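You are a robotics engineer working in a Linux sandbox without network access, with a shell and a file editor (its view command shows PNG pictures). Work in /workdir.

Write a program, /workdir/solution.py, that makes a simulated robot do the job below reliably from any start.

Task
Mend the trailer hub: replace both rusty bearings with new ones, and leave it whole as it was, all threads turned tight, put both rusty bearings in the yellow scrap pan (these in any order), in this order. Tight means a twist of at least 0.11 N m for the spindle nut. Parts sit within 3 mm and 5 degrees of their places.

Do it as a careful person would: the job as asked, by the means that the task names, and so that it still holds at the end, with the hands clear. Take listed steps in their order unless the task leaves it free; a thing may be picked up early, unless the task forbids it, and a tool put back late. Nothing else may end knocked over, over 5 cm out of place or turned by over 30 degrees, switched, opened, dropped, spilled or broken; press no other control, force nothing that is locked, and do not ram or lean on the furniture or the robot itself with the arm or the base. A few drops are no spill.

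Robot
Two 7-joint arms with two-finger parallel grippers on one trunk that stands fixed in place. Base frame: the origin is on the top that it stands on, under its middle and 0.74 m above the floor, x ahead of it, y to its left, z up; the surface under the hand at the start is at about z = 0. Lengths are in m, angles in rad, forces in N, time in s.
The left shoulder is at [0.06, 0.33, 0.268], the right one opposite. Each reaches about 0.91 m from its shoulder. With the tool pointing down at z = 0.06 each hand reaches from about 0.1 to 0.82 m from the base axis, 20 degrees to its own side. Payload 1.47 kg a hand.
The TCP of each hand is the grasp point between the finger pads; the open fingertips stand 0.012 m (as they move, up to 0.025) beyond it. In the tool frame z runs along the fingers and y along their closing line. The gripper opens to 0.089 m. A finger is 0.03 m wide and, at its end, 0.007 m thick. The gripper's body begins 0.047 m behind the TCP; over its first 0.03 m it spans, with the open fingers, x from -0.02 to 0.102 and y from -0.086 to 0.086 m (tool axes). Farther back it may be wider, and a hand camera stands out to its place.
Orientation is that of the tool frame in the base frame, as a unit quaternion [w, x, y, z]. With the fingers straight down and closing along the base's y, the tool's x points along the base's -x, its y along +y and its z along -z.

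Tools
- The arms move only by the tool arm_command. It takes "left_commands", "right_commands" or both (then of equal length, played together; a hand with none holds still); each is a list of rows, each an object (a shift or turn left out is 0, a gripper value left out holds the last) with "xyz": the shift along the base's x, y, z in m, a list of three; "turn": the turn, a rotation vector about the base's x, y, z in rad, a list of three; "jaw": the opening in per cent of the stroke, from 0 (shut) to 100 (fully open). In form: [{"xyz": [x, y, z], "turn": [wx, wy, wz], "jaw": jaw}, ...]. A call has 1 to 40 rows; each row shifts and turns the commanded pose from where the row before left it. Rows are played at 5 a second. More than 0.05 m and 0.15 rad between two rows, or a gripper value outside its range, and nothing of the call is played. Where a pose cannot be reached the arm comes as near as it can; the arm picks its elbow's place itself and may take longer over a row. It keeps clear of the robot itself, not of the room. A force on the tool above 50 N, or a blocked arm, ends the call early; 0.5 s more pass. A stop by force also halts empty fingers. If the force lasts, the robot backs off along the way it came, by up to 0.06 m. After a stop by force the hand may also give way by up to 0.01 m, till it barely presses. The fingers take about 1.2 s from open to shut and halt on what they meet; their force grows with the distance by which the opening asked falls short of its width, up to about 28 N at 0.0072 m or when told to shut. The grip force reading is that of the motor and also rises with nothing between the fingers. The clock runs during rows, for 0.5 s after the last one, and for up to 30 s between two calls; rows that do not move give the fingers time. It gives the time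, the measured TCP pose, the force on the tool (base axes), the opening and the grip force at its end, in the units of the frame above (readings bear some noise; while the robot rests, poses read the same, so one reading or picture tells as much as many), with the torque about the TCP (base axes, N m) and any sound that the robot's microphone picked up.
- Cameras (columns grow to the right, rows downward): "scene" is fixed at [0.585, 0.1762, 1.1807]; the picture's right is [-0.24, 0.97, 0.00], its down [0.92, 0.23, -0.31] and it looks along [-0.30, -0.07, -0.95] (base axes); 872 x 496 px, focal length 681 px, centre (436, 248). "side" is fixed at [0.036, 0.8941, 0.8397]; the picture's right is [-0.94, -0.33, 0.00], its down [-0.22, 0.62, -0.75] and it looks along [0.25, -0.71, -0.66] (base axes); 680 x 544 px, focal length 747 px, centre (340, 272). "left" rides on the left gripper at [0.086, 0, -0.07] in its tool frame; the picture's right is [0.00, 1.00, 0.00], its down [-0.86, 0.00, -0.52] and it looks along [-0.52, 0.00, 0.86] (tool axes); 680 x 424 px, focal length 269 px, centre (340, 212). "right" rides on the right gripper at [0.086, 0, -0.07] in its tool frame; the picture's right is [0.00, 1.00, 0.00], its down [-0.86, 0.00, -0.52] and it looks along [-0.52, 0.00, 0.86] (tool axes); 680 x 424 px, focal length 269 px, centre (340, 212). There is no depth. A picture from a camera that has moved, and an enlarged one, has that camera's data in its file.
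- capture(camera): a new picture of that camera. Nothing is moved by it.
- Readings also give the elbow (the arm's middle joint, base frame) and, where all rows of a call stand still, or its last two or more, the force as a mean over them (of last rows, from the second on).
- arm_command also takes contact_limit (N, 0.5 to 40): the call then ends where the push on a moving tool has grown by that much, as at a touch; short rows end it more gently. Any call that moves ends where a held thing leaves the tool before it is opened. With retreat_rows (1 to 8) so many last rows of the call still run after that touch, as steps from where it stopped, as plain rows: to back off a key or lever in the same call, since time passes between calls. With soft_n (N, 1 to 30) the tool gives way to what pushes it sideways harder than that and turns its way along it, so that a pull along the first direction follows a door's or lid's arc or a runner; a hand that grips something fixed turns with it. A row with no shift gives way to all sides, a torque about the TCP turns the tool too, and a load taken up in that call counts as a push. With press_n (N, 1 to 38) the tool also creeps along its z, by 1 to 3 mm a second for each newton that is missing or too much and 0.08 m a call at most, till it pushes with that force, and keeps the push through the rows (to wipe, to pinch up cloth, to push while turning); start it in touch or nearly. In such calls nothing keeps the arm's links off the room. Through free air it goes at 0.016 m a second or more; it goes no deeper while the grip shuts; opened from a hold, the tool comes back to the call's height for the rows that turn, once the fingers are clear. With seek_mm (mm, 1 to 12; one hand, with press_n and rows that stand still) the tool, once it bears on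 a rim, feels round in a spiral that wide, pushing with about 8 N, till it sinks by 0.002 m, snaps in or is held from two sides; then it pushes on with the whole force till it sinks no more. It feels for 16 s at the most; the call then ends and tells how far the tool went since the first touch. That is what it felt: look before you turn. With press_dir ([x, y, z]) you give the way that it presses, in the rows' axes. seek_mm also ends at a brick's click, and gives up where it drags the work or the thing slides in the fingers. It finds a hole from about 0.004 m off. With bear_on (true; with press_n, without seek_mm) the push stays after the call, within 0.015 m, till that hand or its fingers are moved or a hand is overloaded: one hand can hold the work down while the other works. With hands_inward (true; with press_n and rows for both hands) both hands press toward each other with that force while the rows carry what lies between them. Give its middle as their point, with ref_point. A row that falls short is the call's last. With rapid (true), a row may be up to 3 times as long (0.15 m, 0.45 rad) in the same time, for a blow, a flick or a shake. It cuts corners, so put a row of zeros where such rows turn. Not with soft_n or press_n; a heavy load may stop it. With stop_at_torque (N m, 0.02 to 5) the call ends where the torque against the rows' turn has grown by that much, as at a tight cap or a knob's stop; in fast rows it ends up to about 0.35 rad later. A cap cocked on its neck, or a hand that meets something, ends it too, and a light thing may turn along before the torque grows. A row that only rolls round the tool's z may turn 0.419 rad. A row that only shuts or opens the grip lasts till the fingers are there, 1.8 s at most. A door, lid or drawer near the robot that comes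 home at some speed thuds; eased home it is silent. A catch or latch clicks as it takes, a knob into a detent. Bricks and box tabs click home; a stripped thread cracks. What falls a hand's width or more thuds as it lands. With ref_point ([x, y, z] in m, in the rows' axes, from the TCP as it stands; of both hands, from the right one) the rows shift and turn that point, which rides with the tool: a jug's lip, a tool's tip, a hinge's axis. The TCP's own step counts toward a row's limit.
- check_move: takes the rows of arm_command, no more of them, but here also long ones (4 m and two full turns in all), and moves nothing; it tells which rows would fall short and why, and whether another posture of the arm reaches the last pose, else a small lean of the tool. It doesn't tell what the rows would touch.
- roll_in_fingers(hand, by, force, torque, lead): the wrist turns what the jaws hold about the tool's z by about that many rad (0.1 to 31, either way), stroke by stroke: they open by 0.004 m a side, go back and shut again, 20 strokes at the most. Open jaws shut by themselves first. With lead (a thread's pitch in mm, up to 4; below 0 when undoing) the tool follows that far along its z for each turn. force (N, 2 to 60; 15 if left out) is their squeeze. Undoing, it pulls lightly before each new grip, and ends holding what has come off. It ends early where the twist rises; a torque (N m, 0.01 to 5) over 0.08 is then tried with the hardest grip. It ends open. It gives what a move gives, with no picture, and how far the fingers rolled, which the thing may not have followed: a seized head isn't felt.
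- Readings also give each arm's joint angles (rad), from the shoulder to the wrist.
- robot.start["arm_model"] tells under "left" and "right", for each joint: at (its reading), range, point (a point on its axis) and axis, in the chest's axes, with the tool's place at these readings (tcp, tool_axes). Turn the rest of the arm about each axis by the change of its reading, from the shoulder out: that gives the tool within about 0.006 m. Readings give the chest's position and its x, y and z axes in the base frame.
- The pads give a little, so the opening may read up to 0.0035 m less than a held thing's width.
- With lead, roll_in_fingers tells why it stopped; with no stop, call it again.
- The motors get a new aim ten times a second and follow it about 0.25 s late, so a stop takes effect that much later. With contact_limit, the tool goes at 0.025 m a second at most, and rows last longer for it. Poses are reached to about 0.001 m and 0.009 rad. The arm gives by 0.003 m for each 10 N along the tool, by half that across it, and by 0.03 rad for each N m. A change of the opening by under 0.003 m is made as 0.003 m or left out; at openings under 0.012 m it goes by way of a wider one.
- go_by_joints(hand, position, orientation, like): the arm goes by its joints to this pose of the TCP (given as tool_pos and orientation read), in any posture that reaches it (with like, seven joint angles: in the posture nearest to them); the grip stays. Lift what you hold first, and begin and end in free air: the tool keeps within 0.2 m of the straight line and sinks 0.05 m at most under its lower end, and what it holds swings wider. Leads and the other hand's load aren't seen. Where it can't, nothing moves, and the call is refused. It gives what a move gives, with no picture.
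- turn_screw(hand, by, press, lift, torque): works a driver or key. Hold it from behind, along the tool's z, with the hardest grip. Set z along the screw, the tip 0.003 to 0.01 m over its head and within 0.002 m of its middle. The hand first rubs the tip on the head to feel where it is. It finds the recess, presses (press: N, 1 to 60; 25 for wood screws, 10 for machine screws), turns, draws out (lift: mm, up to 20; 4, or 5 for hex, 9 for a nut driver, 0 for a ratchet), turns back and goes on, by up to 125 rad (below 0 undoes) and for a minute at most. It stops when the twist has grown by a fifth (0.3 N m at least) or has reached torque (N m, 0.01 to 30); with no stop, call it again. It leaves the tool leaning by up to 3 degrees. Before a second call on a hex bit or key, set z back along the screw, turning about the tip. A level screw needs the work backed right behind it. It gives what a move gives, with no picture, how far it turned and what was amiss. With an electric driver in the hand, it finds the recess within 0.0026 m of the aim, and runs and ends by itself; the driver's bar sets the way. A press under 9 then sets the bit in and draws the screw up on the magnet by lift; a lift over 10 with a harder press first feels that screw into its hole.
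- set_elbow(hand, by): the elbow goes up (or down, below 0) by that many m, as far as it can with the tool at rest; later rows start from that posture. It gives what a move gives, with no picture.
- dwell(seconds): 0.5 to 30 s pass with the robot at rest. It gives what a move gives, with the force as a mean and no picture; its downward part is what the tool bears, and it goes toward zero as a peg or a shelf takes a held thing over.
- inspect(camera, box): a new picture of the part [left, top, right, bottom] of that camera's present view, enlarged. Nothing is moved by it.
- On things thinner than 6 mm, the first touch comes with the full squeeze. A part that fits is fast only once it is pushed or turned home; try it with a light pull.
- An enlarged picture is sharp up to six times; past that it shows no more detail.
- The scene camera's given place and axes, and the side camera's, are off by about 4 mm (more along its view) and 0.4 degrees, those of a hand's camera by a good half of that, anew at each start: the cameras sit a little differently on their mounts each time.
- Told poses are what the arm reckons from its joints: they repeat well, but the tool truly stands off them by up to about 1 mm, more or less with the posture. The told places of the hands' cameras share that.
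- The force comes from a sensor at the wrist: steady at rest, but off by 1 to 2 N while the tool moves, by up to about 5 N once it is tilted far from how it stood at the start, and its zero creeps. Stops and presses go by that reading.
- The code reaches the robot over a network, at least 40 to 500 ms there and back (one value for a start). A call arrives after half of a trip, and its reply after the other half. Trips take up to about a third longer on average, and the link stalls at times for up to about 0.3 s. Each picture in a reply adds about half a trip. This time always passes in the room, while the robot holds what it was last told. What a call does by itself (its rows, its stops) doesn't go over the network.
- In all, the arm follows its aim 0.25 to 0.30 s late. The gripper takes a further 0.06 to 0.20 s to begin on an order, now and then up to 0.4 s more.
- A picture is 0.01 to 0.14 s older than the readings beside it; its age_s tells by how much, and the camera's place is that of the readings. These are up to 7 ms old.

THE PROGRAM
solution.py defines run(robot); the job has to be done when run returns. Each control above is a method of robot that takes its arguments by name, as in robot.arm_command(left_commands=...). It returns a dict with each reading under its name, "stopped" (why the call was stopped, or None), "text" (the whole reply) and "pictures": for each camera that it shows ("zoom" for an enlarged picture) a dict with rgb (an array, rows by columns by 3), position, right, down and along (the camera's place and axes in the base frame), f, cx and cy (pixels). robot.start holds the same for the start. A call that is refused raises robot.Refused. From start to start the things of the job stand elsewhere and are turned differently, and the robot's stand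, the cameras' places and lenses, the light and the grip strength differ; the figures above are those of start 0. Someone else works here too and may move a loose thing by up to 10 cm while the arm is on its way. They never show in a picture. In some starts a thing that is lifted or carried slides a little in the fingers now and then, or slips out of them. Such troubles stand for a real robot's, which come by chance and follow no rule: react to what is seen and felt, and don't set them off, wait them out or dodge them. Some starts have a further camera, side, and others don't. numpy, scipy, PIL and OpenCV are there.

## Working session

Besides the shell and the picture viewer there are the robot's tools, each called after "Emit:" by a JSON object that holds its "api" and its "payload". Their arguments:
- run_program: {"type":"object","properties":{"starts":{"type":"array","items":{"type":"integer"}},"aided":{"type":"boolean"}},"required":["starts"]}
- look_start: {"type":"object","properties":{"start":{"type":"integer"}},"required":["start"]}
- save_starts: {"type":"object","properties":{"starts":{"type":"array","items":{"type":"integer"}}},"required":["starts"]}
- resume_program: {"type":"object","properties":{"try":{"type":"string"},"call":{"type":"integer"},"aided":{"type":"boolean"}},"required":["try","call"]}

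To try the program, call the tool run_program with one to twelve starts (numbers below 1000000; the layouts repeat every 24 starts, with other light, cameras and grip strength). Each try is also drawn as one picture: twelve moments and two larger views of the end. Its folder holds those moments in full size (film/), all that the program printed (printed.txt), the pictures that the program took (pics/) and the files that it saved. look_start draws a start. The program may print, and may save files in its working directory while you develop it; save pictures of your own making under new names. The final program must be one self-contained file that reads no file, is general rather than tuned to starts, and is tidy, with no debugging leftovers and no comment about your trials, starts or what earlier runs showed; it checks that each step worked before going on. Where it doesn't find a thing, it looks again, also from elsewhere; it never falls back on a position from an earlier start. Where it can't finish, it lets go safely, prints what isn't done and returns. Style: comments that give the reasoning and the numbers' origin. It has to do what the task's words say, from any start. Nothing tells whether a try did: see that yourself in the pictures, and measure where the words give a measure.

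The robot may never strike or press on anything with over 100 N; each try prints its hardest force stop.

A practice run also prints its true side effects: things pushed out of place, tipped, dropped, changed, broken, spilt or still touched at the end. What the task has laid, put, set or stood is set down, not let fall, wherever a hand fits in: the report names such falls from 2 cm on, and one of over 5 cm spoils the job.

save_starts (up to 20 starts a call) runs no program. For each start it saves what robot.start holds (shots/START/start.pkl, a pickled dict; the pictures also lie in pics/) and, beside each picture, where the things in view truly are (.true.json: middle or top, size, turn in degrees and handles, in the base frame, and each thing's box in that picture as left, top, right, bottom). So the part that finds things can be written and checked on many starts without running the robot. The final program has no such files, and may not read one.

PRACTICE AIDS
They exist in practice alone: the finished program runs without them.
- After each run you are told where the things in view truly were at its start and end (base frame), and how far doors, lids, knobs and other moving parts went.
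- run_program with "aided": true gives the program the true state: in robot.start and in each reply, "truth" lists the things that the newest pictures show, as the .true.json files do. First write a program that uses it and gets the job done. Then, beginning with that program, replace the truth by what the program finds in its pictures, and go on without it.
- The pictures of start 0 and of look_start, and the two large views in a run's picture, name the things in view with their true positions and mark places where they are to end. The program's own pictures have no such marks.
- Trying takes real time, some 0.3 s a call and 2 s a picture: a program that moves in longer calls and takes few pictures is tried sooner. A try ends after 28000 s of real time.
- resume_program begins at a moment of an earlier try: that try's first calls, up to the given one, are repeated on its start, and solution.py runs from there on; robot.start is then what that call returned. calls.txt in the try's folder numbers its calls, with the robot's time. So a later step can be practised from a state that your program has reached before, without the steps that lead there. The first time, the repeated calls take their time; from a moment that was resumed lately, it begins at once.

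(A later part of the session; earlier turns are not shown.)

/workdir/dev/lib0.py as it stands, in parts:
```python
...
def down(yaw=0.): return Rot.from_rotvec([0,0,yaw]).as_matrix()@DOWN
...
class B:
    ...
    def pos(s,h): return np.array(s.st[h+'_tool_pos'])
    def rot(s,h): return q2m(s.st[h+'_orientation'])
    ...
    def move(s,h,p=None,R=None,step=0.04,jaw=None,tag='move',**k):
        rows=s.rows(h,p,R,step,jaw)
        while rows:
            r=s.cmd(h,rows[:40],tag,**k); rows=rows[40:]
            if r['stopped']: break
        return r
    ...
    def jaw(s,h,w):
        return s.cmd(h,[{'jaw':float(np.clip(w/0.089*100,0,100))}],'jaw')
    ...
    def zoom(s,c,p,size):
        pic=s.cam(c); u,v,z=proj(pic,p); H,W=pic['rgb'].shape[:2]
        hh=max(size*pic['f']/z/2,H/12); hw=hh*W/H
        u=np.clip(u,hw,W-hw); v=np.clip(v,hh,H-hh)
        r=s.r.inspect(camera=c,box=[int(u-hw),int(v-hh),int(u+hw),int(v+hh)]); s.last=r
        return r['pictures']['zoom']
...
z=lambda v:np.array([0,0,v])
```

```bash
cd /workdir; cat > dev/e8.py <<'EOF'
def lean(yaw,th): return down(yaw)@Rot.from_rotvec([0,th,0]).as_matrix()
def run(robot):
    b=B(robot); h='left'
    b.move('right',[0.42,-0.5,0.36],down(-0.8))
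    print(b.st['right_joint angles'],b.st['right_elbow'])
    b.move(h,[0.36,0.3,0.33],down(0))
    b.move(h,[0.36,0.3,0.33],down(np.pi/2))
    b.jaw(h,0.07)
    print(b.st['left_joint angles'])
    def chk(p,yaw,th,zh=0.2):
        R0=b.rot(h); p0=b.pos(h)
        rows=[{'xyz':[0,0,0],'turn':[0,0,yaw-np.pi/2]}]
        w=Rot.from_matrix(lean(yaw,th)@down(yaw).T).as_rotvec()
        rows.append({'xyz':(np.array([p[0],p[1],zh])-p0).tolist(),'turn':w.tolist()})
        rows.append({'xyz':[0,0,p[2]-zh]})
        r=robot.check_move(left_commands=rows)['text']
        return 'ok' if 'every' in r else r[r.find('(row')+5:r.find('m and')].replace('the arm would meet the ','').replace('short by ','').replace("robot's ",'').replace('the arm is ','')
    Y=(-60,-30,0,30,60,90,120,150,180,210,240,270)
    for H in ([0.24,0.35],[0.24,0.25]):
        print(H,[(y,chk(H+[0.122],np.radians(y),0,0.23)) for y in Y])
        print(H,'nut',[(y,chk(H+[0.168],np.radians(y),0,0.23)) for y in Y])
        print(H,'lean',[(y,chk(H+[0.085],np.radians(y),0.75)) for y in Y])
        print(H,'-lean',[(y,chk(H+[0.085],np.radians(y),-0.6)) for y in Y])
    for P in ([0.16,-0.278],[0.218,-0.335],[0.54,-0.27]):
      for th in (0,0.4):
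        print(P,th,[(y,chk(P+[0.035],np.radians(y),th,0.15)) for y in (0,45,90,135,180,270)])
    robot.capture(camera='scene')
EOF
cat dev/lib0.py dev/e8.py > solution.py
```

```text
(no output)
```

Emit:
{"api": "run_program", "payload": {"starts": [0], "aided": true}}

```text
start 0: the program ran to its end; ended at 34 s after 137 calls; force stops 0; side effects: none; picture: runs/013_start0/film.png
truly, at the start (base frame, m): new blue bearing middle [0.226, 0.197, 0.026], turned -138.0 degrees; new blue bearing middle [0.308, -0.186, 0.024], turned 92.0 degrees; hub body middle [0.24, 0.35, 0.1], turned -90.0 degrees; dust cap middle [0.24, 0.35, 0.144], turned -90.0 degrees; yellow scrap pan inside top [0.54, -0.17, 0.004], turned -90.0 degrees; hub leaflet middle [0.546, 0.211, 0.133], turned -100.0 degrees; axle stand middle [0.24, 0.35, 0.085], turned -90.0 degrees; hub board middle [0.28, 0.1, 0.009], turned -90.0 degrees
truly, at the end (base frame, m): new blue bearing middle [0.226, 0.197, 0.026], turned -138.0 degrees; new blue bearing middle [0.308, -0.186, 0.024], turned 92.0 degrees; hub body middle [0.24, 0.35, 0.1], turned -90.0 degrees; dust cap middle [0.24, 0.35, 0.144], turned -90.0 degrees; yellow scrap pan inside top [0.54, -0.17, 0.004], turned -90.0 degrees; hub leaflet middle [0.546, 0.211, 0.133], turned -100.0 degrees; axle stand middle [0.24, 0.35, 0.085], turned -90.0 degrees; hub board middle [0.28, 0.1, 0.009], turned -90.0 degrees
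y; 0.0 '), (240, '1: body; 0.0 '), (270, '1: body; 0.0 ')]
[0.24, 0.25] [(-60, '2: body; 0.068 '), (-30, '2: body; 0.049 '), (0, '2: body; 0.017 '), (30, '2: body; 0.021 '), (60, '2: body; 0.017 '), (90, '2: joint 2, 7 at its end (1 is at the shoulder); 0.053 '), (120, '1: body; 0.0 '), (150, '1: body; 0.0 '), (180, '1: body; 0.0 '), (210, '1: body; 0.0 '), (240, '1: body; 0.0 '), (270, '1: body; 0.0 ')]
[0.24, 0.25] nut [(-60, '2: body; 0.068 '), (-30, '2: body; 0.049 '), (0, '2: body; 0.017 '), (30, '2: body; 0.021 '), (60, '2: body; 0.017 '), (90, '2: joint 2, 7 at its end (1 is at the shoulder); 0.053 '), (120, '1: body; 0.0 '), (150, '1: body; 0.0 '), (180, '1: body; 0.0 '), (210, '1: body; 0.0 '), (240, '1: body; 0.0 '), (270, '1: body; 0.0 ')]
[0.24, 0.25] lean [(-60, '2: body; 0.097 '), (-30, '2: body; 0.012 '), (0, 'ok'), (30, 'ok'), (60, '2: body; 0.031 '), (90, '2: body; 0.072 '), (120, '1: body; 0.0 '), (150, '1: body; 0.0 '), (180, '1: body; 0.0 '), (210, '1: body; 0.0 '), (240, '1: body; 0.0 '), (270, '1: body; 0.0 ')]
[0.24, 0.25] -lean [(-60, '2: body; 0.081 '), (-30, '2: body; 0.092 '), (0, '2: body; 0.089 '), (30, '2: body; 0.101 '), (60, '2: body; 0.101 '), (90, '2: joint 2, 7 at its end (1 is at the shoulder); 0.131 '), (120, '1: body; 0.0 '), (150, '1: body; 0.0 '), (180, '1: body; 0.0 '), (210, '1: body; 0.0 '), (240, '1: body; 0.0 '), (270, '1: body; 0.0 ')]
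[0.16, -0.278] 0 [(0, '2: body; 0.415 '), (45, '2: body; 0.487 '), (90, '2: body; 0.638 '), (135, '1: body; 0.0 '), (180, '1: body; 0.0 '), (270, '1: body; 0.0 ')]
[0.16, -0.278] 0.4 [(0, '2: body; 0.349 '), (45, '2: body; 0.49 '), (90, '2: body; 0.638 '), (135, '1: body; 0.0 '), (180, '1: body; 0.0 '), (270, '1: body; 0.0 ')]
[0.218, -0.335] 0 [(0, '2: body; 0.423 '), (45, '2: body; 0.53 '), (90, '2: body; 0.675 '), (135, '1: body; 0.0 '), (180, '1: body; 0.0 '), (270, '1: body; 0.0 ')]
[0.218, -0.335] 0.4 [(0, '2: body; 0.383 '), (45, '2: body; 0.54 '), (90, '2: body; 0.675 '), (135, '1: body; 0.0 '), (180, '1: body; 0.0 '), (270, '1: body; 0.0 ')]
[0.54, -0.27] 0 [(0, '2: joint 7 at its end (1 is at the shoulder); 0.204 '), (45, '2: joint 7 at its end (1 is at the shoulder); 0.452 '), (90, '2: body; 0.624 '), (135, '1: body; 0.0 '), (180, '1: body; 0.0 '), (270, '1: body; 0.0 ')]
[0.54, -0.27] 0.4 [(0, '2: joint 7 at its end (1 is at the shoulder); 0.23 '), (45, '2: body; 0.45 '), (90, '2: body; 0.624 '), (135, '1: body; 0.0 '), (180, '1: body; 0.0 '), (270, '1: body; 0.0 ')]
```

```bash
cd /workdir; cat runs/013_start0/printed.txt | cut -c1-600
```

```text
move t 3.3 right [ 0.4203 -0.5     0.3602] F [0.2, 0.0, 0.0] T [0.0, 0.02, 0.0] w 0.0888 g 0.1 stop False pics []
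[0.253, -0.319, -0.572, 1.929, -0.169, 1.492, -2.625] [0.018, -0.3701, 0.5599]
move t 5.3 left [0.3595 0.2997 0.3295] F [-0.5, 0.0, 0.3] T [-0.01, -0.07, 0.0] w 0.0888 g 0.0 stop False pics []
move t 8.5 left [0.3602 0.3001 0.3299] F [-0.1, -0.4, -0.2] T [0.05, -0.03, 0.01] w 0.0888 g 0.0 stop False pics []
    >> ["left hand out of reach, approached as far as the arm can: row 11 (row 11: the arm would meet the robot's body; short by 0.0 m and 0.07 rad)"]
jaw t 9.8 left [0.3601 0.3    0.33  ] F [-0.1, -0.4, -0.2] T [0.06, -0.03, 0.01] w 0.0699 g 0.0 stop False pics []
[-2.313, -1.799, 0.375, 2.073, 0.997, 2.7, 3.061]
[0.24, 0.35] [(-60, '2: body; 0.029 '), (-30, '2: body; 0.015 '), (0, '2: body; 0.031 '), (30, '2: body; 0.028 '), (60, '2: body; 0.008 '), (90, '2: body; 0.032 '), (120, '1: body; 0.0 '), (150, '1: body; 0.0 '), (180, '1: body; 0.0 '), (210, '1: body; 0.0 '), (240, '1: body; 0.0 '), (270, '1: body; 0.0 ')]
[0.24, 0.35] nut [(-60, '2: body; 0.029 '), (-30, '2: body; 0.015 '), (0, '2: body; 0.031 '), (30, '2: body; 0.028 '), (60, '2: body; 0.008 '), (90, '2: body; 0.032 '), (120, '1: body; 0.0 '), (150, '1: body; 0.0 '), (180, '1: body; 0.0 '), (210, '1: body; 0.0 '), (240, '1: body; 0.0 '), (270, '1: body; 0.0 ')]
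[0.24, 0.35] lean [(-60, '2: body; 0.074 '), (-30, 'ok'), (0, 'ok'), (30, 'ok'), (60, '3: body; 0.11 '), (90, '2: body; 0.064 '), (120, '1: body; 0.0 '), (150, '1: body; 0.0 '), (180, '1: body; 0.0 '), (210, '1: body; 0.0 '), (240, '1: body; 0.0 '), (270, '1: body; 0.0 ')]
[0.24, 0.35] -lean [(-60, '2: body; 0.066 '), (-30, '2: body; 0.057 '), (0, '2: body; 0.092 '), (30, '2: body; 0.085 '), (60, '2: body; 0.088 '), (90, '2: joint 2, 7 at its end (1 is at the shoulder); 0.122 '), (120, '1: body; 0.0 '), (150, '1: body; 0.0 '), (180, '1: body; 0.0 '), (210, '1: body; 0.0 '), (240, '1: body; 0.0 '), (270, '1: body; 0.0 ')]
[0.24, 0.25] [(-60, '2: body; 0.068 '), (-30, '2: body; 0.049 '), (0, '2: body; 0.017 '), (30, '2: body; 0.021 '), (60, '2: body; 0.017 '), (90, '2: joint 2, 7 at its end (1 is at the shoulder); 0.053 '), (120, '1: body; 0.0 '), (150, '1: body; 0.0 '), (180, '1: body; 0.0 '), (210, '1: body; 0.0 '), (240, '1: body; 0.0 '), (270, '1: body; 0.0 ')]
[0.24, 0.25] nut [(-60, '2: body; 0.068 '), (-30, '2: body; 0.049 '), (0, '2: body; 0.017 '), (30, '2: body; 0.021 '), (60, '2: body; 0.017 '), (90, '2: joint 2, 7 at its end (1 is at the shoulder); 0.053 '), (120, '1: body; 0.0 '), (150, '1: body; 0.0 '), (180, '1: body; 0.0 '), (210, '1: body; 0.0 '), (240, '1: body; 0.0 '), (270, '1: body; 0.0 ')]
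[0.24, 0.25] lean [(-60, '2: body; 0.097 '), (-30, '2: body; 0.012 '), (0, 'ok'), (30, 'ok'), (60, '2: body; 0.031 '), (90, '2: body; 0.072 '), (120, '1: body; 0.0 '), (150, '1: body; 0.0 '), (180, '1: body; 0.0 '), (210, '1: body; 0.0 '), (240, '1: body; 0.0 '), (270, '1: body; 0.0 ')]
[0.24, 0.25] -lean [(-60, '2: body; 0.081 '), (-30, '2: body; 0.092 '), (0, '2: body; 0.089 '), (30, '2: body; 0.101 '), (60, '2: body; 0.101 '), (90, '2: joint 2, 7 at its end (1 is at the shoulder); 0.131 '), (120, '1: body; 0.0 '), (150, '1: body; 0.0 '), (180, '1: body; 0.0 '), (210, '1: body; 0.0 '), (240, '1: body; 0.0 '), (270, '1: body; 0.0 ')]
[0.16, -0.278] 0 [(0, '2: body; 0.415 '), (45, '2: body; 0.487 '), (90, '2: body; 0.638 '), (135, '1: body; 0.0 '), (180, '1: body; 0.0 '), (270, '1: body; 0.0 ')]
[0.16, -0.278] 0.4 [(0, '2: body; 0.349 '), (45, '2: body; 0.49 '), (90, '2: body; 0.638 '), (135, '1: body; 0.0 '), (180, '1: body; 0.0 '), (270, '1: body; 0.0 ')]
[0.218, -0.335] 0 [(0, '2: body; 0.423 '), (45, '2: body; 0.53 '), (90, '2: body; 0.675 '), (135, '1: body; 0.0 '), (180, '1: body; 0.0 '), (270, '1: body; 0.0 ')]
[0.218, -0.335] 0.4 [(0, '2: body; 0.383 '), (45, '2: body; 0.54 '), (90, '2: body; 0.675 '), (135, '1: body; 0.0 '), (180, '1: body; 0.0 '), (270, '1: body; 0.0 ')]
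[0.54, -0.27] 0 [(0, '2: joint 7 at its end (1 is at the shoulder); 0.204 '), (45, '2: joint 7 at its end (1 is at the shoulder); 0.452 '), (90, '2: body; 0.624 '), (135, '1: body; 0.0 '), (180, '1: body; 0.0 '), (270, '1: body; 0.0 ')]
[0.54, -0.27] 0.4 [(0, '2: joint 7 at its end (1 is at the shoulder); 0.23 '), (45, '2: body; 0.45 '), (90, '2: body; 0.624 '), (135, '1: body; 0.0 '), (180, '1: body; 0.0 '), (270, '1: body; 0.0 ')]
```

```bash
cd /workdir; python3 - <<'EOF'
s=open('dev/e8.py').read()
s=s.replace("""    b.move(h,[0.36,0.3,0.33],down(0))
    b.move(h,[0.36,0.3,0.33],down(np.pi/2))""","""    b.move(h,[0.36,0.35,0.33],down(-np.pi/2))
    b.move(h,[0.33,0.3,0.33],down(-np.pi+0.01))""").replace("yaw-np.pi/2]","yaw+np.pi]")
s=s.replace("Y=(-60,-30,0,30,60,90,120,150,180,210,240,270)","Y=(-30,-60,-90,-120,-150,-180,-210,-240,-270,-300,-330)").replace("(0,45,90,135,180,270)","(-135,-180,-225,-270,-315,-360)")
open('dev/e8.py','w').write(s)
EOF
cat dev/lib0.py dev/e8.py > solution.py; python3 -c "
import pickle
for s in range(24):
    d=pickle.load(open(f'/workdir/shots/{s}/start.pkl','rb'))
    print(s,d['left_tool_pos'],d['left_orientation'],d['left_joint angles'],d['right_tool_pos'],d['right_orientation'],d['right_joint angles'])
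"
```

```text
0 [0.3921, 0.5347, 0.3637] [0.0, 0.0, 1.0, 0.0] [-0.595, -0.291, 0.035, 1.951, 0.01, 1.482, 2.58] [0.3917, 0.0022, 0.3957] [0.0, 0.004, 1.0, -0.001] [0.719, 0.0, 0.068, 1.559, -0.002, 1.585, -2.346]
1 [0.3434, 0.1884, 0.3661] [0.0, 0.0, 1.0, 0.0] [1.185, -0.635, -0.485, 2.128, -0.281, 1.59, -2.363] [0.3747, -0.1123, 0.4306] [0.0, 0.0, 1.0, 0.0] [0.93, -0.274, -0.258, 1.728, -0.07, 1.679, -2.468]
2 [0.3363, 0.2005, 0.3528] [0.0, -0.001, 1.0, 0.0] [1.133, -0.681, -0.464, 2.197, -0.284, 1.569, -2.379] [0.3844, -0.0735, 0.3875] [0.0, 0.0, 1.0, 0.0] [0.684, -0.201, -0.012, 1.798, -0.003, 1.545, -2.471]
3 [0.3463, 0.3888, 0.3493] [0.0, 0.0, 1.0, 0.0] [-0.85, -0.716, 0.424, 2.238, 0.274, 1.573, 2.621] [0.4628, -0.0005, 0.3665] [0.0, -0.001, 1.0, 0.0] [0.501, 0.164, 0.209, 1.447, -0.035, 1.532, -2.433]
4 [0.3603, 0.2901, 0.3489] [0.0, 0.0, 1.0, -0.001] [0.635, -0.642, -0.346, 2.222, -0.202, 1.534, -2.779] [0.3827, -0.086, 0.4482] [0.001, -0.001, 1.0, 0.001] [0.658, -0.175, -0.009, 1.59, -0.002, 1.723, -2.494]
5 [0.3238, 0.2203, 0.4319] [0.0, 0.0, 1.0, 0.0] [1.04, -0.642, -0.374, 1.96, -0.225, 1.784, -2.454] [0.3838, -0.0747, 0.3839] [0.0, -0.001, 1.0, 0.0] [0.675, -0.208, -0.007, 1.813, -0.002, 1.534, -2.475]
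6 [0.3449, 0.1856, 0.4318] [0.0, -0.001, 1.0, 0.0] [1.283, -0.574, -0.51, 1.883, -0.274, 1.766, -2.351] [0.3685, -0.1331, 0.4277] [0.0, 0.0, 1.0, 0.0] [1.058, -0.353, -0.368, 1.789, -0.126, 1.682, -2.445]
7 [0.3074, 0.2427, 0.4499] [0.0, 0.0, 1.0, -0.001] [1.178, -0.733, -0.422, 1.923, -0.293, 1.892, -2.381] [0.5208, -0.0867, 0.3661] [-0.001, 0.0, 1.0, 0.0] [0.093, 0.183, 0.452, 1.438, -0.079, 1.539, -2.601]
8 [0.3097, 0.2394, 0.437] [0.0, 0.0, 1.0, -0.001] [1.019, -0.702, -0.36, 1.976, -0.236, 1.827, -2.464] [0.4624, -0.0164, 0.3875] [0.001, 0.0, 1.0, 0.0] [0.468, 0.141, 0.218, 1.414, -0.031, 1.588, -2.457]
9 [0.3633, 0.3733, 0.3931] [-0.001, 0.0, 1.0, 0.001] [1.325, -1.012, -0.705, 2.004, -0.632, 1.946, -2.501] [0.3905, 0.0291, 0.3811] [0.0, 0.0, 1.0, 0.0] [0.754, 0.054, 0.077, 1.539, -0.003, 1.55, -2.311]
10 [0.3343, 0.2038, 0.3772] [-0.001, -0.001, 1.0, 0.0] [1.016, -0.639, -0.38, 2.126, -0.223, 1.62, -2.447] [0.376, -0.108, 0.3715] [0.0, -0.001, 1.0, 0.0] [0.941, -0.314, -0.267, 1.936, -0.082, 1.508, -2.452]
11 [0.3975, 0.2374, 0.4057] [0.001, 0.0, 1.0, 0.0] [1.518, -0.695, -0.771, 1.887, -0.475, 1.77, -2.365] [0.319, -0.0256, 0.408] [0.0, -0.001, 1.0, 0.001] [0.747, -0.232, 0.099, 1.766, 0.023, 1.606, -2.299]
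12 [0.3472, 0.3055, 0.3553] [-0.003, -0.001, 1.0, -0.003] [1.028, -0.831, -0.571, 2.21, -0.405, 1.669, -2.562] [0.3917, 0.0151, 0.3887] [0.0, 0.0, 1.0, 0.0] [0.73, 0.024, 0.077, 1.552, -0.002, 1.566, -2.335]
13 [0.3346, 0.2029, 0.4076] [0.0, 0.001, 1.0, 0.0] [1.176, -0.646, -0.456, 2.012, -0.271, 1.717, -2.381] [0.3733, -0.1193, 0.3564] [0.002, 0.0, 1.0, -0.002] [0.983, -0.358, -0.312, 2.011, -0.112, 1.473, -2.442]
14 [0.3302, 0.2104, 0.3824] [0.0, 0.0, 1.0, 0.0] [1.066, -0.674, -0.408, 2.121, -0.251, 1.651, -2.423] [0.3805, -0.0926, 0.3511] [0.0, 0.0, 1.0, 0.0] [0.792, -0.269, -0.131, 1.965, -0.035, 1.443, -2.471]
15 [0.2908, 0.2628, 0.438] [0.002, -0.002, 1.0, -0.002] [1.173, -0.838, -0.408, 2.005, -0.319, 1.909, -2.36] [0.3911, -0.0307, 0.4288] [0.001, 0.001, 1.0, 0.0] [0.663, -0.051, 0.07, 1.518, 0.003, 1.674, -2.407]
16 [0.3847, 0.3303, 0.4182] [0.0, 0.0, 1.0, 0.0] [1.454, -0.892, -0.737, 1.878, -0.595, 1.937, -2.443] [0.3897, -0.0394, 0.4281] [0.0, 0.0, 1.0, 0.0] [0.646, -0.075, 0.072, 1.546, 0.005, 1.67, -2.423]
17 [0.3592, 0.1575, 0.4301] [0.0, -0.002, 1.0, -0.001] [1.084, -0.431, -0.396, 1.834, -0.162, 1.705, -2.44] [0.3626, -0.1483, 0.446] [0.0, 0.0, 1.0, 0.0] [1.0, -0.368, -0.333, 1.751, -0.12, 1.74, -2.473]
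18 [0.2697, 0.2836, 0.4294] [0.0, 0.0, 1.0, -0.003] [1.012, -0.897, -0.34, 2.079, -0.278, 1.915, -2.445] [0.3182, 0.0412, 0.3879] [0.0, 0.0, 1.0, -0.001] [0.88, -0.068, 0.08, 1.656, 0.003, 1.553, -2.183]
19 [0.3955, 0.2413, 0.4409] [0.002, -0.005, 1.0, 0.0] [1.541, -0.661, -0.759, 1.763, -0.459, 1.857, -2.374] [0.3903, -0.0328, 0.4532] [0.0, 0.0, 1.0, 0.0] [0.654, -0.024, 0.077, 1.415, 0.002, 1.751, -2.41]
20 [0.3439, 0.1873, 0.3642] [0.0, 0.0, 1.0, 0.0] [1.178, -0.63, -0.482, 2.131, -0.276, 1.583, -2.367] [0.3831, -0.0778, 0.4019] [0.0, 0.002, 1.0, 0.0] [0.681, -0.202, -0.016, 1.758, -0.002, 1.587, -2.473]
21 [0.3181, 0.2291, 0.4096] [0.0, 0.0, 1.0, 0.0] [1.339, -0.801, -0.515, 2.046, -0.374, 1.813, -2.272] [0.3709, -0.1255, 0.4105] [0.0, 0.0, 1.0, 0.0] [0.974, -0.339, -0.304, 1.838, -0.099, 1.627, -2.461]
22 [0.3157, 0.2315, 0.4314] [0.0, 0.0, 1.0, 0.0] [1.175, -0.721, -0.435, 1.976, -0.291, 1.827, -2.379] [0.3185, -0.0334, 0.3783] [0.0, 0.0, 1.0, 0.0] [0.709, -0.276, 0.12, 1.894, 0.031, 1.522, -2.318]
23 [0.3915, 0.3712, 0.4331] [-0.001, -0.002, 1.0, -0.002] [1.41, -0.881, -0.761, 1.792, -0.616, 1.986, -2.552] [0.3903, -0.0266, 0.4438] [0.001, 0.0, 1.0, 0.0] [0.667, -0.024, 0.075, 1.442, 0.002, 1.723, -2.402]
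```

Emit:
{"api": "run_program", "payload": {"starts": [0], "aided": true}}

```text
start 0: the program ran to its end; ended at 34 s after 129 calls; force stops 0; side effects: none; picture: runs/014_start0/film.png
truly, at the start (base frame, m): new blue bearing middle [0.226, 0.197, 0.026], turned -138.0 degrees; new blue bearing middle [0.308, -0.186, 0.024], turned 92.0 degrees; hub body middle [0.24, 0.35, 0.1], turned -90.0 degrees; dust cap middle [0.24, 0.35, 0.144], turned -90.0 degrees; yellow scrap pan inside top [0.54, -0.17, 0.004], turned -90.0 degrees; hub leaflet middle [0.546, 0.211, 0.133], turned -100.0 degrees; axle stand middle [0.24, 0.35, 0.085], turned -90.0 degrees; hub board middle [0.28, 0.1, 0.009], turned -90.0 degrees
truly, at the end (base frame, m): new blue bearing middle [0.226, 0.197, 0.026], turned -138.0 degrees; new blue bearing middle [0.308, -0.186, 0.024], turned 92.0 degrees; hub body middle [0.24, 0.35, 0.1], turned -90.0 degrees; dust cap middle [0.24, 0.35, 0.144], turned -90.0 degrees; yellow scrap pan inside top [0.54, -0.17, 0.004], turned -90.0 degrees; axle stand middle [0.24, 0.35, 0.085], turned -90.0 degrees; hub leaflet middle [0.546, 0.211, 0.133], turned -100.0 degrees; hub board middle [0.28, 0.1, 0.009], turned -90.0 degrees
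oint 2, 4 at its end (1 is at the shoulder); 0.038 '), (-210, '2: joint 2, 4 at its end (1 is at the shoulder); 0.022 '), (-240, 'ok'), (-270, 'ok'), (-300, 'ok'), (-330, 'ok')]
[0.24, 0.35] -lean [(-30, '2: body; 0.004 '), (-60, 'ok'), (-90, 'ok'), (-120, 'ok'), (-150, 'ok'), (-180, 'ok'), (-210, 'ok'), (-240, 'ok'), (-270, 'ok'), (-300, '3: joint 2, 4 at its end (1 is at the shoulder); 0.024 '), (-330, '3: joint 2, 4 at its end (1 is at the shoulder); 0.115 ')]
[0.24, 0.25] [(-30, 'ok'), (-60, 'ok'), (-90, 'ok'), (-120, 'ok'), (-150, 'ok'), (-180, 'ok'), (-210, 'ok'), (-240, 'ok'), (-270, 'ok'), (-300, 'ok'), (-330, 'ok')]
[0.24, 0.25] nut [(-30, 'ok'), (-60, 'ok'), (-90, 'ok'), (-120, 'ok'), (-150, 'ok'), (-180, 'ok'), (-210, 'ok'), (-240, 'ok'), (-270, 'ok'), (-300, 'ok'), (-330, 'ok')]
[0.24, 0.25] lean [(-30, 'ok'), (-60, 'ok'), (-90, 'ok'), (-120, 'ok'), (-150, 'ok'), (-180, '2: joint 2, 4 at its end (1 is at the shoulder); 0.012 '), (-210, '2: joint 2, 4 at its end (1 is at the shoulder); 0.035 '), (-240, '2: joint 4 at its end (1 is at the shoulder); 0.017 '), (-270, 'ok'), (-300, 'ok'), (-330, 'ok')]
[0.24, 0.25] -lean [(-30, '2: joint 4 at its end (1 is at the shoulder); 0.019 '), (-60, '3: body; 0.114 '), (-90, 'ok'), (-120, 'ok'), (-150, 'ok'), (-180, 'ok'), (-210, 'ok'), (-240, 'ok'), (-270, 'ok'), (-300, 'ok'), (-330, '3: joint 2, 4 at its end (1 is at the shoulder); 0.011 ')]
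[0.16, -0.278] 0 [(-135, '2: other arm; 0.011 '), (-180, '2: other arm; 0.027 '), (-225, '2: other arm; 0.042 '), (-270, '2: other arm; 0.014 '), (-315, '2: other arm; 0.104 '), (-360, '2: other arm; 0.088 ')]
[0.16, -0.278] 0.4 [(-135, '2: other arm; 0.085 '), (-180, '2: other arm; 0.071 '), (-225, '2: other arm; 0.042 '), (-270, '2: body; 0.006 '), (-315, '2: other arm; 0.035 '), (-360, '2: other arm; 0.042 ')]
[0.218, -0.335] 0 [(-135, 'ok'), (-180, 'ok'), (-225, 'ok'), (-270, '3: body; 0.007 '), (-315, 'ok'), (-360, '2: other arm; 0.045 ')]
[0.218, -0.335] 0.4 [(-135, '2: stretched; 0.03 '), (-180, '2: other arm; 0.03 '), (-225, '3: other arm; 0.096 '), (-270, '3: body; 0.01 '), (-315, 'ok'), (-360, 'ok')]
[0.54, -0.27] 0 [(-135, '2: stretched; 0.068 '), (-180, '2: stretched; 0.067 '), (-225, '2: stretched; 0.066 '), (-270, '2: stretched; 0.066 '), (-315, '2: stretched; 0.066 '), (-360, '2: stretched; 0.066 ')]
[0.54, -0.27] 0.4 [(-135, '2: stretched; 0.079 '), (-180, 'ok'), (-225, 'ok'), (-270, 'ok'), (-315, '2: stretched; 0.06 '), (-360, '2: stretched; 0.135 ')]
```

```bash
cd /workdir; cat runs/014_start0/printed.txt | cut -c1-600
```

```text
move t 3.3 right [ 0.4197 -0.5002  0.3611] F [0.3, -0.3, 0.0] T [0.03, 0.02, 0.0] w 0.0888 g 0.1 stop False pics []
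[0.251, -0.323, -0.572, 1.927, -0.169, 1.494, -2.623] [0.018, -0.3701, 0.5599]
move t 6.5 left [0.3595 0.3492 0.3299] F [-0.2, 0.3, -0.1] T [-0.06, -0.05, 0.0] w 0.0888 g 0.1 stop False pics []
move t 9.6 left [0.3295 0.3003 0.33  ] F [-0.1, -0.1, -0.2] T [0.0, -0.02, 0.01] w 0.0888 g 0.0 stop False pics []
jaw t 10.9 left [0.3295 0.3002 0.33  ] F [-0.1, 0.0, 0.0] T [-0.01, -0.01, 0.01] w 0.0699 g 0.0 stop False pics []
[0.278, -0.721, -0.108, 2.356, -0.077, 1.503, 0.213]
[0.24, 0.35] [(-30, 'ok'), (-60, 'ok'), (-90, 'ok'), (-120, 'ok'), (-150, 'ok'), (-180, 'ok'), (-210, 'ok'), (-240, 'ok'), (-270, 'ok'), (-300, 'ok'), (-330, 'ok')]
[0.24, 0.35] nut [(-30, 'ok'), (-60, 'ok'), (-90, 'ok'), (-120, 'ok'), (-150, 'ok'), (-180, 'ok'), (-210, 'ok'), (-240, 'ok'), (-270, 'ok'), (-300, 'ok'), (-330, 'ok')]
[0.24, 0.35] lean [(-30, 'ok'), (-60, 'ok'), (-90, 'ok'), (-120, '3: joint 2, 4 at its end (1 is at the shoulder); 0.008 '), (-150, '2: joint 2, 4 at its end (1 is at the shoulder); 0.006 '), (-180, '2: joint 2, 4 at its end (1 is at the shoulder); 0.038 '), (-210, '2: joint 2, 4 at its end (1 is at the shoulder); 0.022 '), (-240, 'ok'), (-270, 'ok'), (-300, 'ok'), (-330, 'ok')]
[0.24, 0.35] -lean [(-30, '2: body; 0.004 '), (-60, 'ok'), (-90, 'ok'), (-120, 'ok'), (-150, 'ok'), (-180, 'ok'), (-210, 'ok'), (-240, 'ok'), (-270, 'ok'), (-300, '3: joint 2, 4 at its end (1 is at the shoulder); 0.024 '), (-330, '3: joint 2, 4 at its end (1 is at the shoulder); 0.115 ')]
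[0.24, 0.25] [(-30, 'ok'), (-60, 'ok'), (-90, 'ok'), (-120, 'ok'), (-150, 'ok'), (-180, 'ok'), (-210, 'ok'), (-240, 'ok'), (-270, 'ok'), (-300, 'ok'), (-330, 'ok')]
[0.24, 0.25] nut [(-30, 'ok'), (-60, 'ok'), (-90, 'ok'), (-120, 'ok'), (-150, 'ok'), (-180, 'ok'), (-210, 'ok'), (-240, 'ok'), (-270, 'ok'), (-300, 'ok'), (-330, 'ok')]
[0.24, 0.25] lean [(-30, 'ok'), (-60, 'ok'), (-90, 'ok'), (-120, 'ok'), (-150, 'ok'), (-180, '2: joint 2, 4 at its end (1 is at the shoulder); 0.012 '), (-210, '2: joint 2, 4 at its end (1 is at the shoulder); 0.035 '), (-240, '2: joint 4 at its end (1 is at the shoulder); 0.017 '), (-270, 'ok'), (-300, 'ok'), (-330, 'ok')]
[0.24, 0.25] -lean [(-30, '2: joint 4 at its end (1 is at the shoulder); 0.019 '), (-60, '3: body; 0.114 '), (-90, 'ok'), (-120, 'ok'), (-150, 'ok'), (-180, 'ok'), (-210, 'ok'), (-240, 'ok'), (-270, 'ok'), (-300, 'ok'), (-330, '3: joint 2, 4 at its end (1 is at the shoulder); 0.011 ')]
[0.16, -0.278] 0 [(-135, '2: other arm; 0.011 '), (-180, '2: other arm; 0.027 '), (-225, '2: other arm; 0.042 '), (-270, '2: other arm; 0.014 '), (-315, '2: other arm; 0.104 '), (-360, '2: other arm; 0.088 ')]
[0.16, -0.278] 0.4 [(-135, '2: other arm; 0.085 '), (-180, '2: other arm; 0.071 '), (-225, '2: other arm; 0.042 '), (-270, '2: body; 0.006 '), (-315, '2: other arm; 0.035 '), (-360, '2: other arm; 0.042 ')]
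[0.218, -0.335] 0 [(-135, 'ok'), (-180, 'ok'), (-225, 'ok'), (-270, '3: body; 0.007 '), (-315, 'ok'), (-360, '2: other arm; 0.045 ')]
[0.218, -0.335] 0.4 [(-135, '2: stretched; 0.03 '), (-180, '2: other arm; 0.03 '), (-225, '3: other arm; 0.096 '), (-270, '3: body; 0.01 '), (-315, 'ok'), (-360, 'ok')]
[0.54, -0.27] 0 [(-135, '2: stretched; 0.068 '), (-180, '2: stretched; 0.067 '), (-225, '2: stretched; 0.066 '), (-270, '2: stretched; 0.066 '), (-315, '2: stretched; 0.066 '), (-360, '2: stretched; 0.066 ')]
[0.54, -0.27] 0.4 [(-135, '2: stretched; 0.079 '), (-180, 'ok'), (-225, 'ok'), (-270, 'ok'), (-315, '2: stretched; 0.06 '), (-360, '2: stretched; 0.135 ')]
```

```bash
cd /workdir; cat > dev/e9.py <<'EOF'
def lean(yaw,th): return down(yaw)@Rot.from_rotvec([0,th,0]).as_matrix()
def run(robot):
    # pictures of a hand from its sides, for the clearance model
    b=B(robot)
    b.move('left',[0.33,0.25,0.33],down(np.pi/2))
    b.move('left',[0.33,0.25,0.33],down(np.pi-0.01))
    b.move('right',[0.33,-0.15,0.33],down(-np.pi/2))
    b.move('right',[0.33,-0.15,0.33],lean(-np.pi/2,0.0))
    b.move('right',[0.33,-0.12,0.33],down(-np.pi+0.01))
    b.move('right',[0.33,-0.12,0.33],down(-1.5*np.pi+0.2))
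    b.move('right',[0.33,-0.10,0.40],lean(-1.5*np.pi,-1.03))
    print(b.st['right_joint angles'])
    log=[]
    for yaw,w in ((np.pi,0.089),(1.5*np.pi,0.089),(1.5*np.pi,0.056),(1.5*np.pi,0.03),(0.5*np.pi+0.0,0.056)):
        if yaw<2: b.move('left',[0.33,0.25,0.33],down(np.pi))
        b.move('left',[0.33,0.25,0.33],down(yaw))
        b.jaw('left',w)
        p=b.zoom('right',b.pos('left')+z(0.1),0.3)
        log.append((p,b.pos('left'),b.rot('left'),b.st['left_grip_width']))
    pickle.dump(log,open('hand.pkl','wb'))
EOF
cat dev/lib0.py dev/e9.py > solution.py
```

```text
(no output)
```

Emit:
{"api": "run_program", "payload": {"starts": [4], "aided": true}}

```text
start 4: the program ran to its end; ended at 37 s after 28 calls; force stops 0; side effects: none; picture: runs/015_start4/film.png
truly, at the start (base frame, m): new blue bearing middle [0.324, -0.109, 0.026], turned 103.0 degrees; new blue bearing middle [0.16, -0.278, 0.018], turned 17.0 degrees; hub body middle [0.24, 0.25, 0.1], turned -90.0 degrees; dust cap middle [0.24, 0.25, 0.144], turned -90.0 degrees; yellow scrap pan inside top [0.54, -0.27, 0.004], turned -90.0 degrees; axle stand middle [0.24, 0.25, 0.085], turned -90.0 degrees; hub leaflet middle [0.514, 0.078, 0.133], turned -88.0 degrees
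truly, at the end (base frame, m): new blue bearing middle [0.324, -0.109, 0.026], turned 103.0 degrees; new blue bearing middle [0.16, -0.278, 0.018], turned 17.0 degrees; hub body middle [0.24, 0.25, 0.1], turned -90.0 degrees; dust cap middle [0.24, 0.25, 0.144], turned -90.0 degrees; yellow scrap pan inside top [0.54, -0.27, 0.004], turned -90.0 degrees; axle stand middle [0.24, 0.25, 0.085], turned -90.0 degrees; hub leaflet middle [0.514, 0.078, 0.133], turned -88.0 degrees; hub board middle [0.28, 0.0, 0.009], turned -90.0 degrees
move t 3.1 left [0.3308 0.2504 0.329 ] F [-0.1, 0.3, 0.3] T [-0.04, 0.01, 0.0] w 0.0888 g 0.1 stop False pics []
move t 6.1 left [0.3291 0.2502 0.3305] F [0.4, 0.2, 0.3] T [-0.04, 0.07, -0.01] w 0.0888 g 0.0 stop False pics []
move t 9.1 right [ 0.3297 -0.1495  0.3306] F [0.2, -0.2, 0.3] T [0.03, 0.03, 0.0] w 0.0888 g 0.2 stop False pics []
move t 10.0 right [ 0.3307 -0.1509  0.3297] F [-0.1, -0.1, 0.2] T [0.02, -0.01, 0.0] w 0.0888 g 0.0 stop False pics []
move t 13.0 right [ 0.3289 -0.119   0.3306] F [0.3, -0.1, -0.3] T [0.0, 0.04, 0.0] w 0.0888 g 0.1 stop False pics []
move t 15.6 right [ 0.3297 -0.1203  0.3295] F [0.1, -0.3, 0.2] T [0.03, 0.01, 0.0] w 0.0888 g 0.0 stop False pics []
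move t 17.9 right [ 0.3299 -0.1005  0.3997] F [-0.3, -1.0, -0.1] T [0.08, -0.01, -0.04] w 0.0888 g 0.0 stop False pics []
[-0.099, -0.726, 0.131, 2.473, 1.126, 1.499, 1.407]
move t 18.7 left [0.3302 0.2504 0.3304] F [0.0, -0.1, 0.1] T [0.01, -0.01, 0.0] w 0.0888 g 0.1 stop False pics []
jaw t 19.5 left [0.3301 0.2504 0.3304] F [0.2, 0.1, 0.0] T [-0.02, 0.03, 0.0] w 0.0888 g 0.2 stop False pics []
move t 22.9 left [0.3303 0.2503 0.3305] F [-0.1, 0.2, 0.0] T [-0.02, 0.0, 0.0] w 0.0888 g 0.0 stop False pics []
jaw t 23.7 left [0.3302 0.2503 0.3302] F [0.0, 0.1, 0.5] T [-0.01, 0.0, 0.0] w 0.0888 g 0.0 stop False pics []
move t 25.0 left [0.3302 0.2503 0.3302] F [0.0, 0.1, 0.3] T [-0.02, 0.0, 0.0] w 0.0888 g 0.1 stop False pics []
jaw t 26.4 left [0.3302 0.2503 0.3302] F [0.0, 0.3, 0.1] T [-0.04, 0.0, 0.0] w 0.0559 g 0.2 stop False pics []
move t 27.5 left [0.3301 0.2502 0.3302] F [0.1, 0.0, 0.0] T [0.0, 0.01, 0.0] w 0.0559 g 0.2 stop False pics []
jaw t 28.8 left [0.3301 0.2501 0.3302] F [0.0, 0.1, 0.1] T [-0.02, -0.01, 0.0] w 0.03 g 0.0 stop False pics []
move t 32.1 left [0.3302 0.2501 0.33  ] F [0.4, 0.1, 0.4] T [-0.01, 0.06, -0.01] w 0.03 g 0.0 stop False pics []
move t 35.1 left [0.3301 0.2493 0.3297] F [0.2, 0.3, 0.2] T [-0.05, 0.04, 0.0] w 0.03 g 0.2 stop False pics []
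jaw t 36.3 left [0.3301 0.2492 0.3297] F [-0.2, 0.2, 0.2] T [-0.03, -0.01, 0.0] w 0.0559 g 0.1 stop False pics []
```

```bash
cd /workdir; ls runs/015_start4; cat > dev/t1.py <<'EOF'
import pickle,numpy as np,cv2
log=pickle.load(open('runs/015_start4/hand.pkl','rb'))
out=[]
for k,(p,pos,R,w) in enumerate(log[:4]):
    ax=0 if k==0 else 1
    a=np.arange(-130,130,0.5)/1000; zz=np.arange(-260,40,0.5)/1000
    A,Z=np.meshgrid(a,zz)
    P=pos+A[...,None]*R[:,ax]+Z[...,None]*R[:,2]-p['position']
    d=P@p['along']
    u=p['cx']+p['f']*(P@p['right'])/d-.5; v=p['cy']+p['f']*(P@p['down'])/d-.5
    im=cv2.remap(p['rgb'],u.astype('f4'),v.astype('f4'),cv2.INTER_LINEAR)
    im=(255*(im/255.)**0.6).astype('u1')
    for t in range(-120,130,20):
        x=int((t+130)*2); cv2.line(im,(x,0),(x,600),(0,255,255) if t else (255,0,0),1); cv2.putText(im,str(t),(x-12,595),0,.35,(255,0,0))
    for t in range(-240,40,20):
        y=int((t+260)*2); cv2.line(im,(0,y),(520,y),(0,255,255) if t else (255,0,0),1); cv2.putText(im,str(t),(0,y),0,.35,(255,0,0))
    out.append(im)
cv2.imwrite('pics/z.png',np.vstack([np.hstack(out[:2]),np.hstack(out[2:])])[...,::-1])
EOF
python3 dev/t1.py
```

```text
calls.txt
film
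film.png
hand.pkl
pics
printed.txt
solution.py
```

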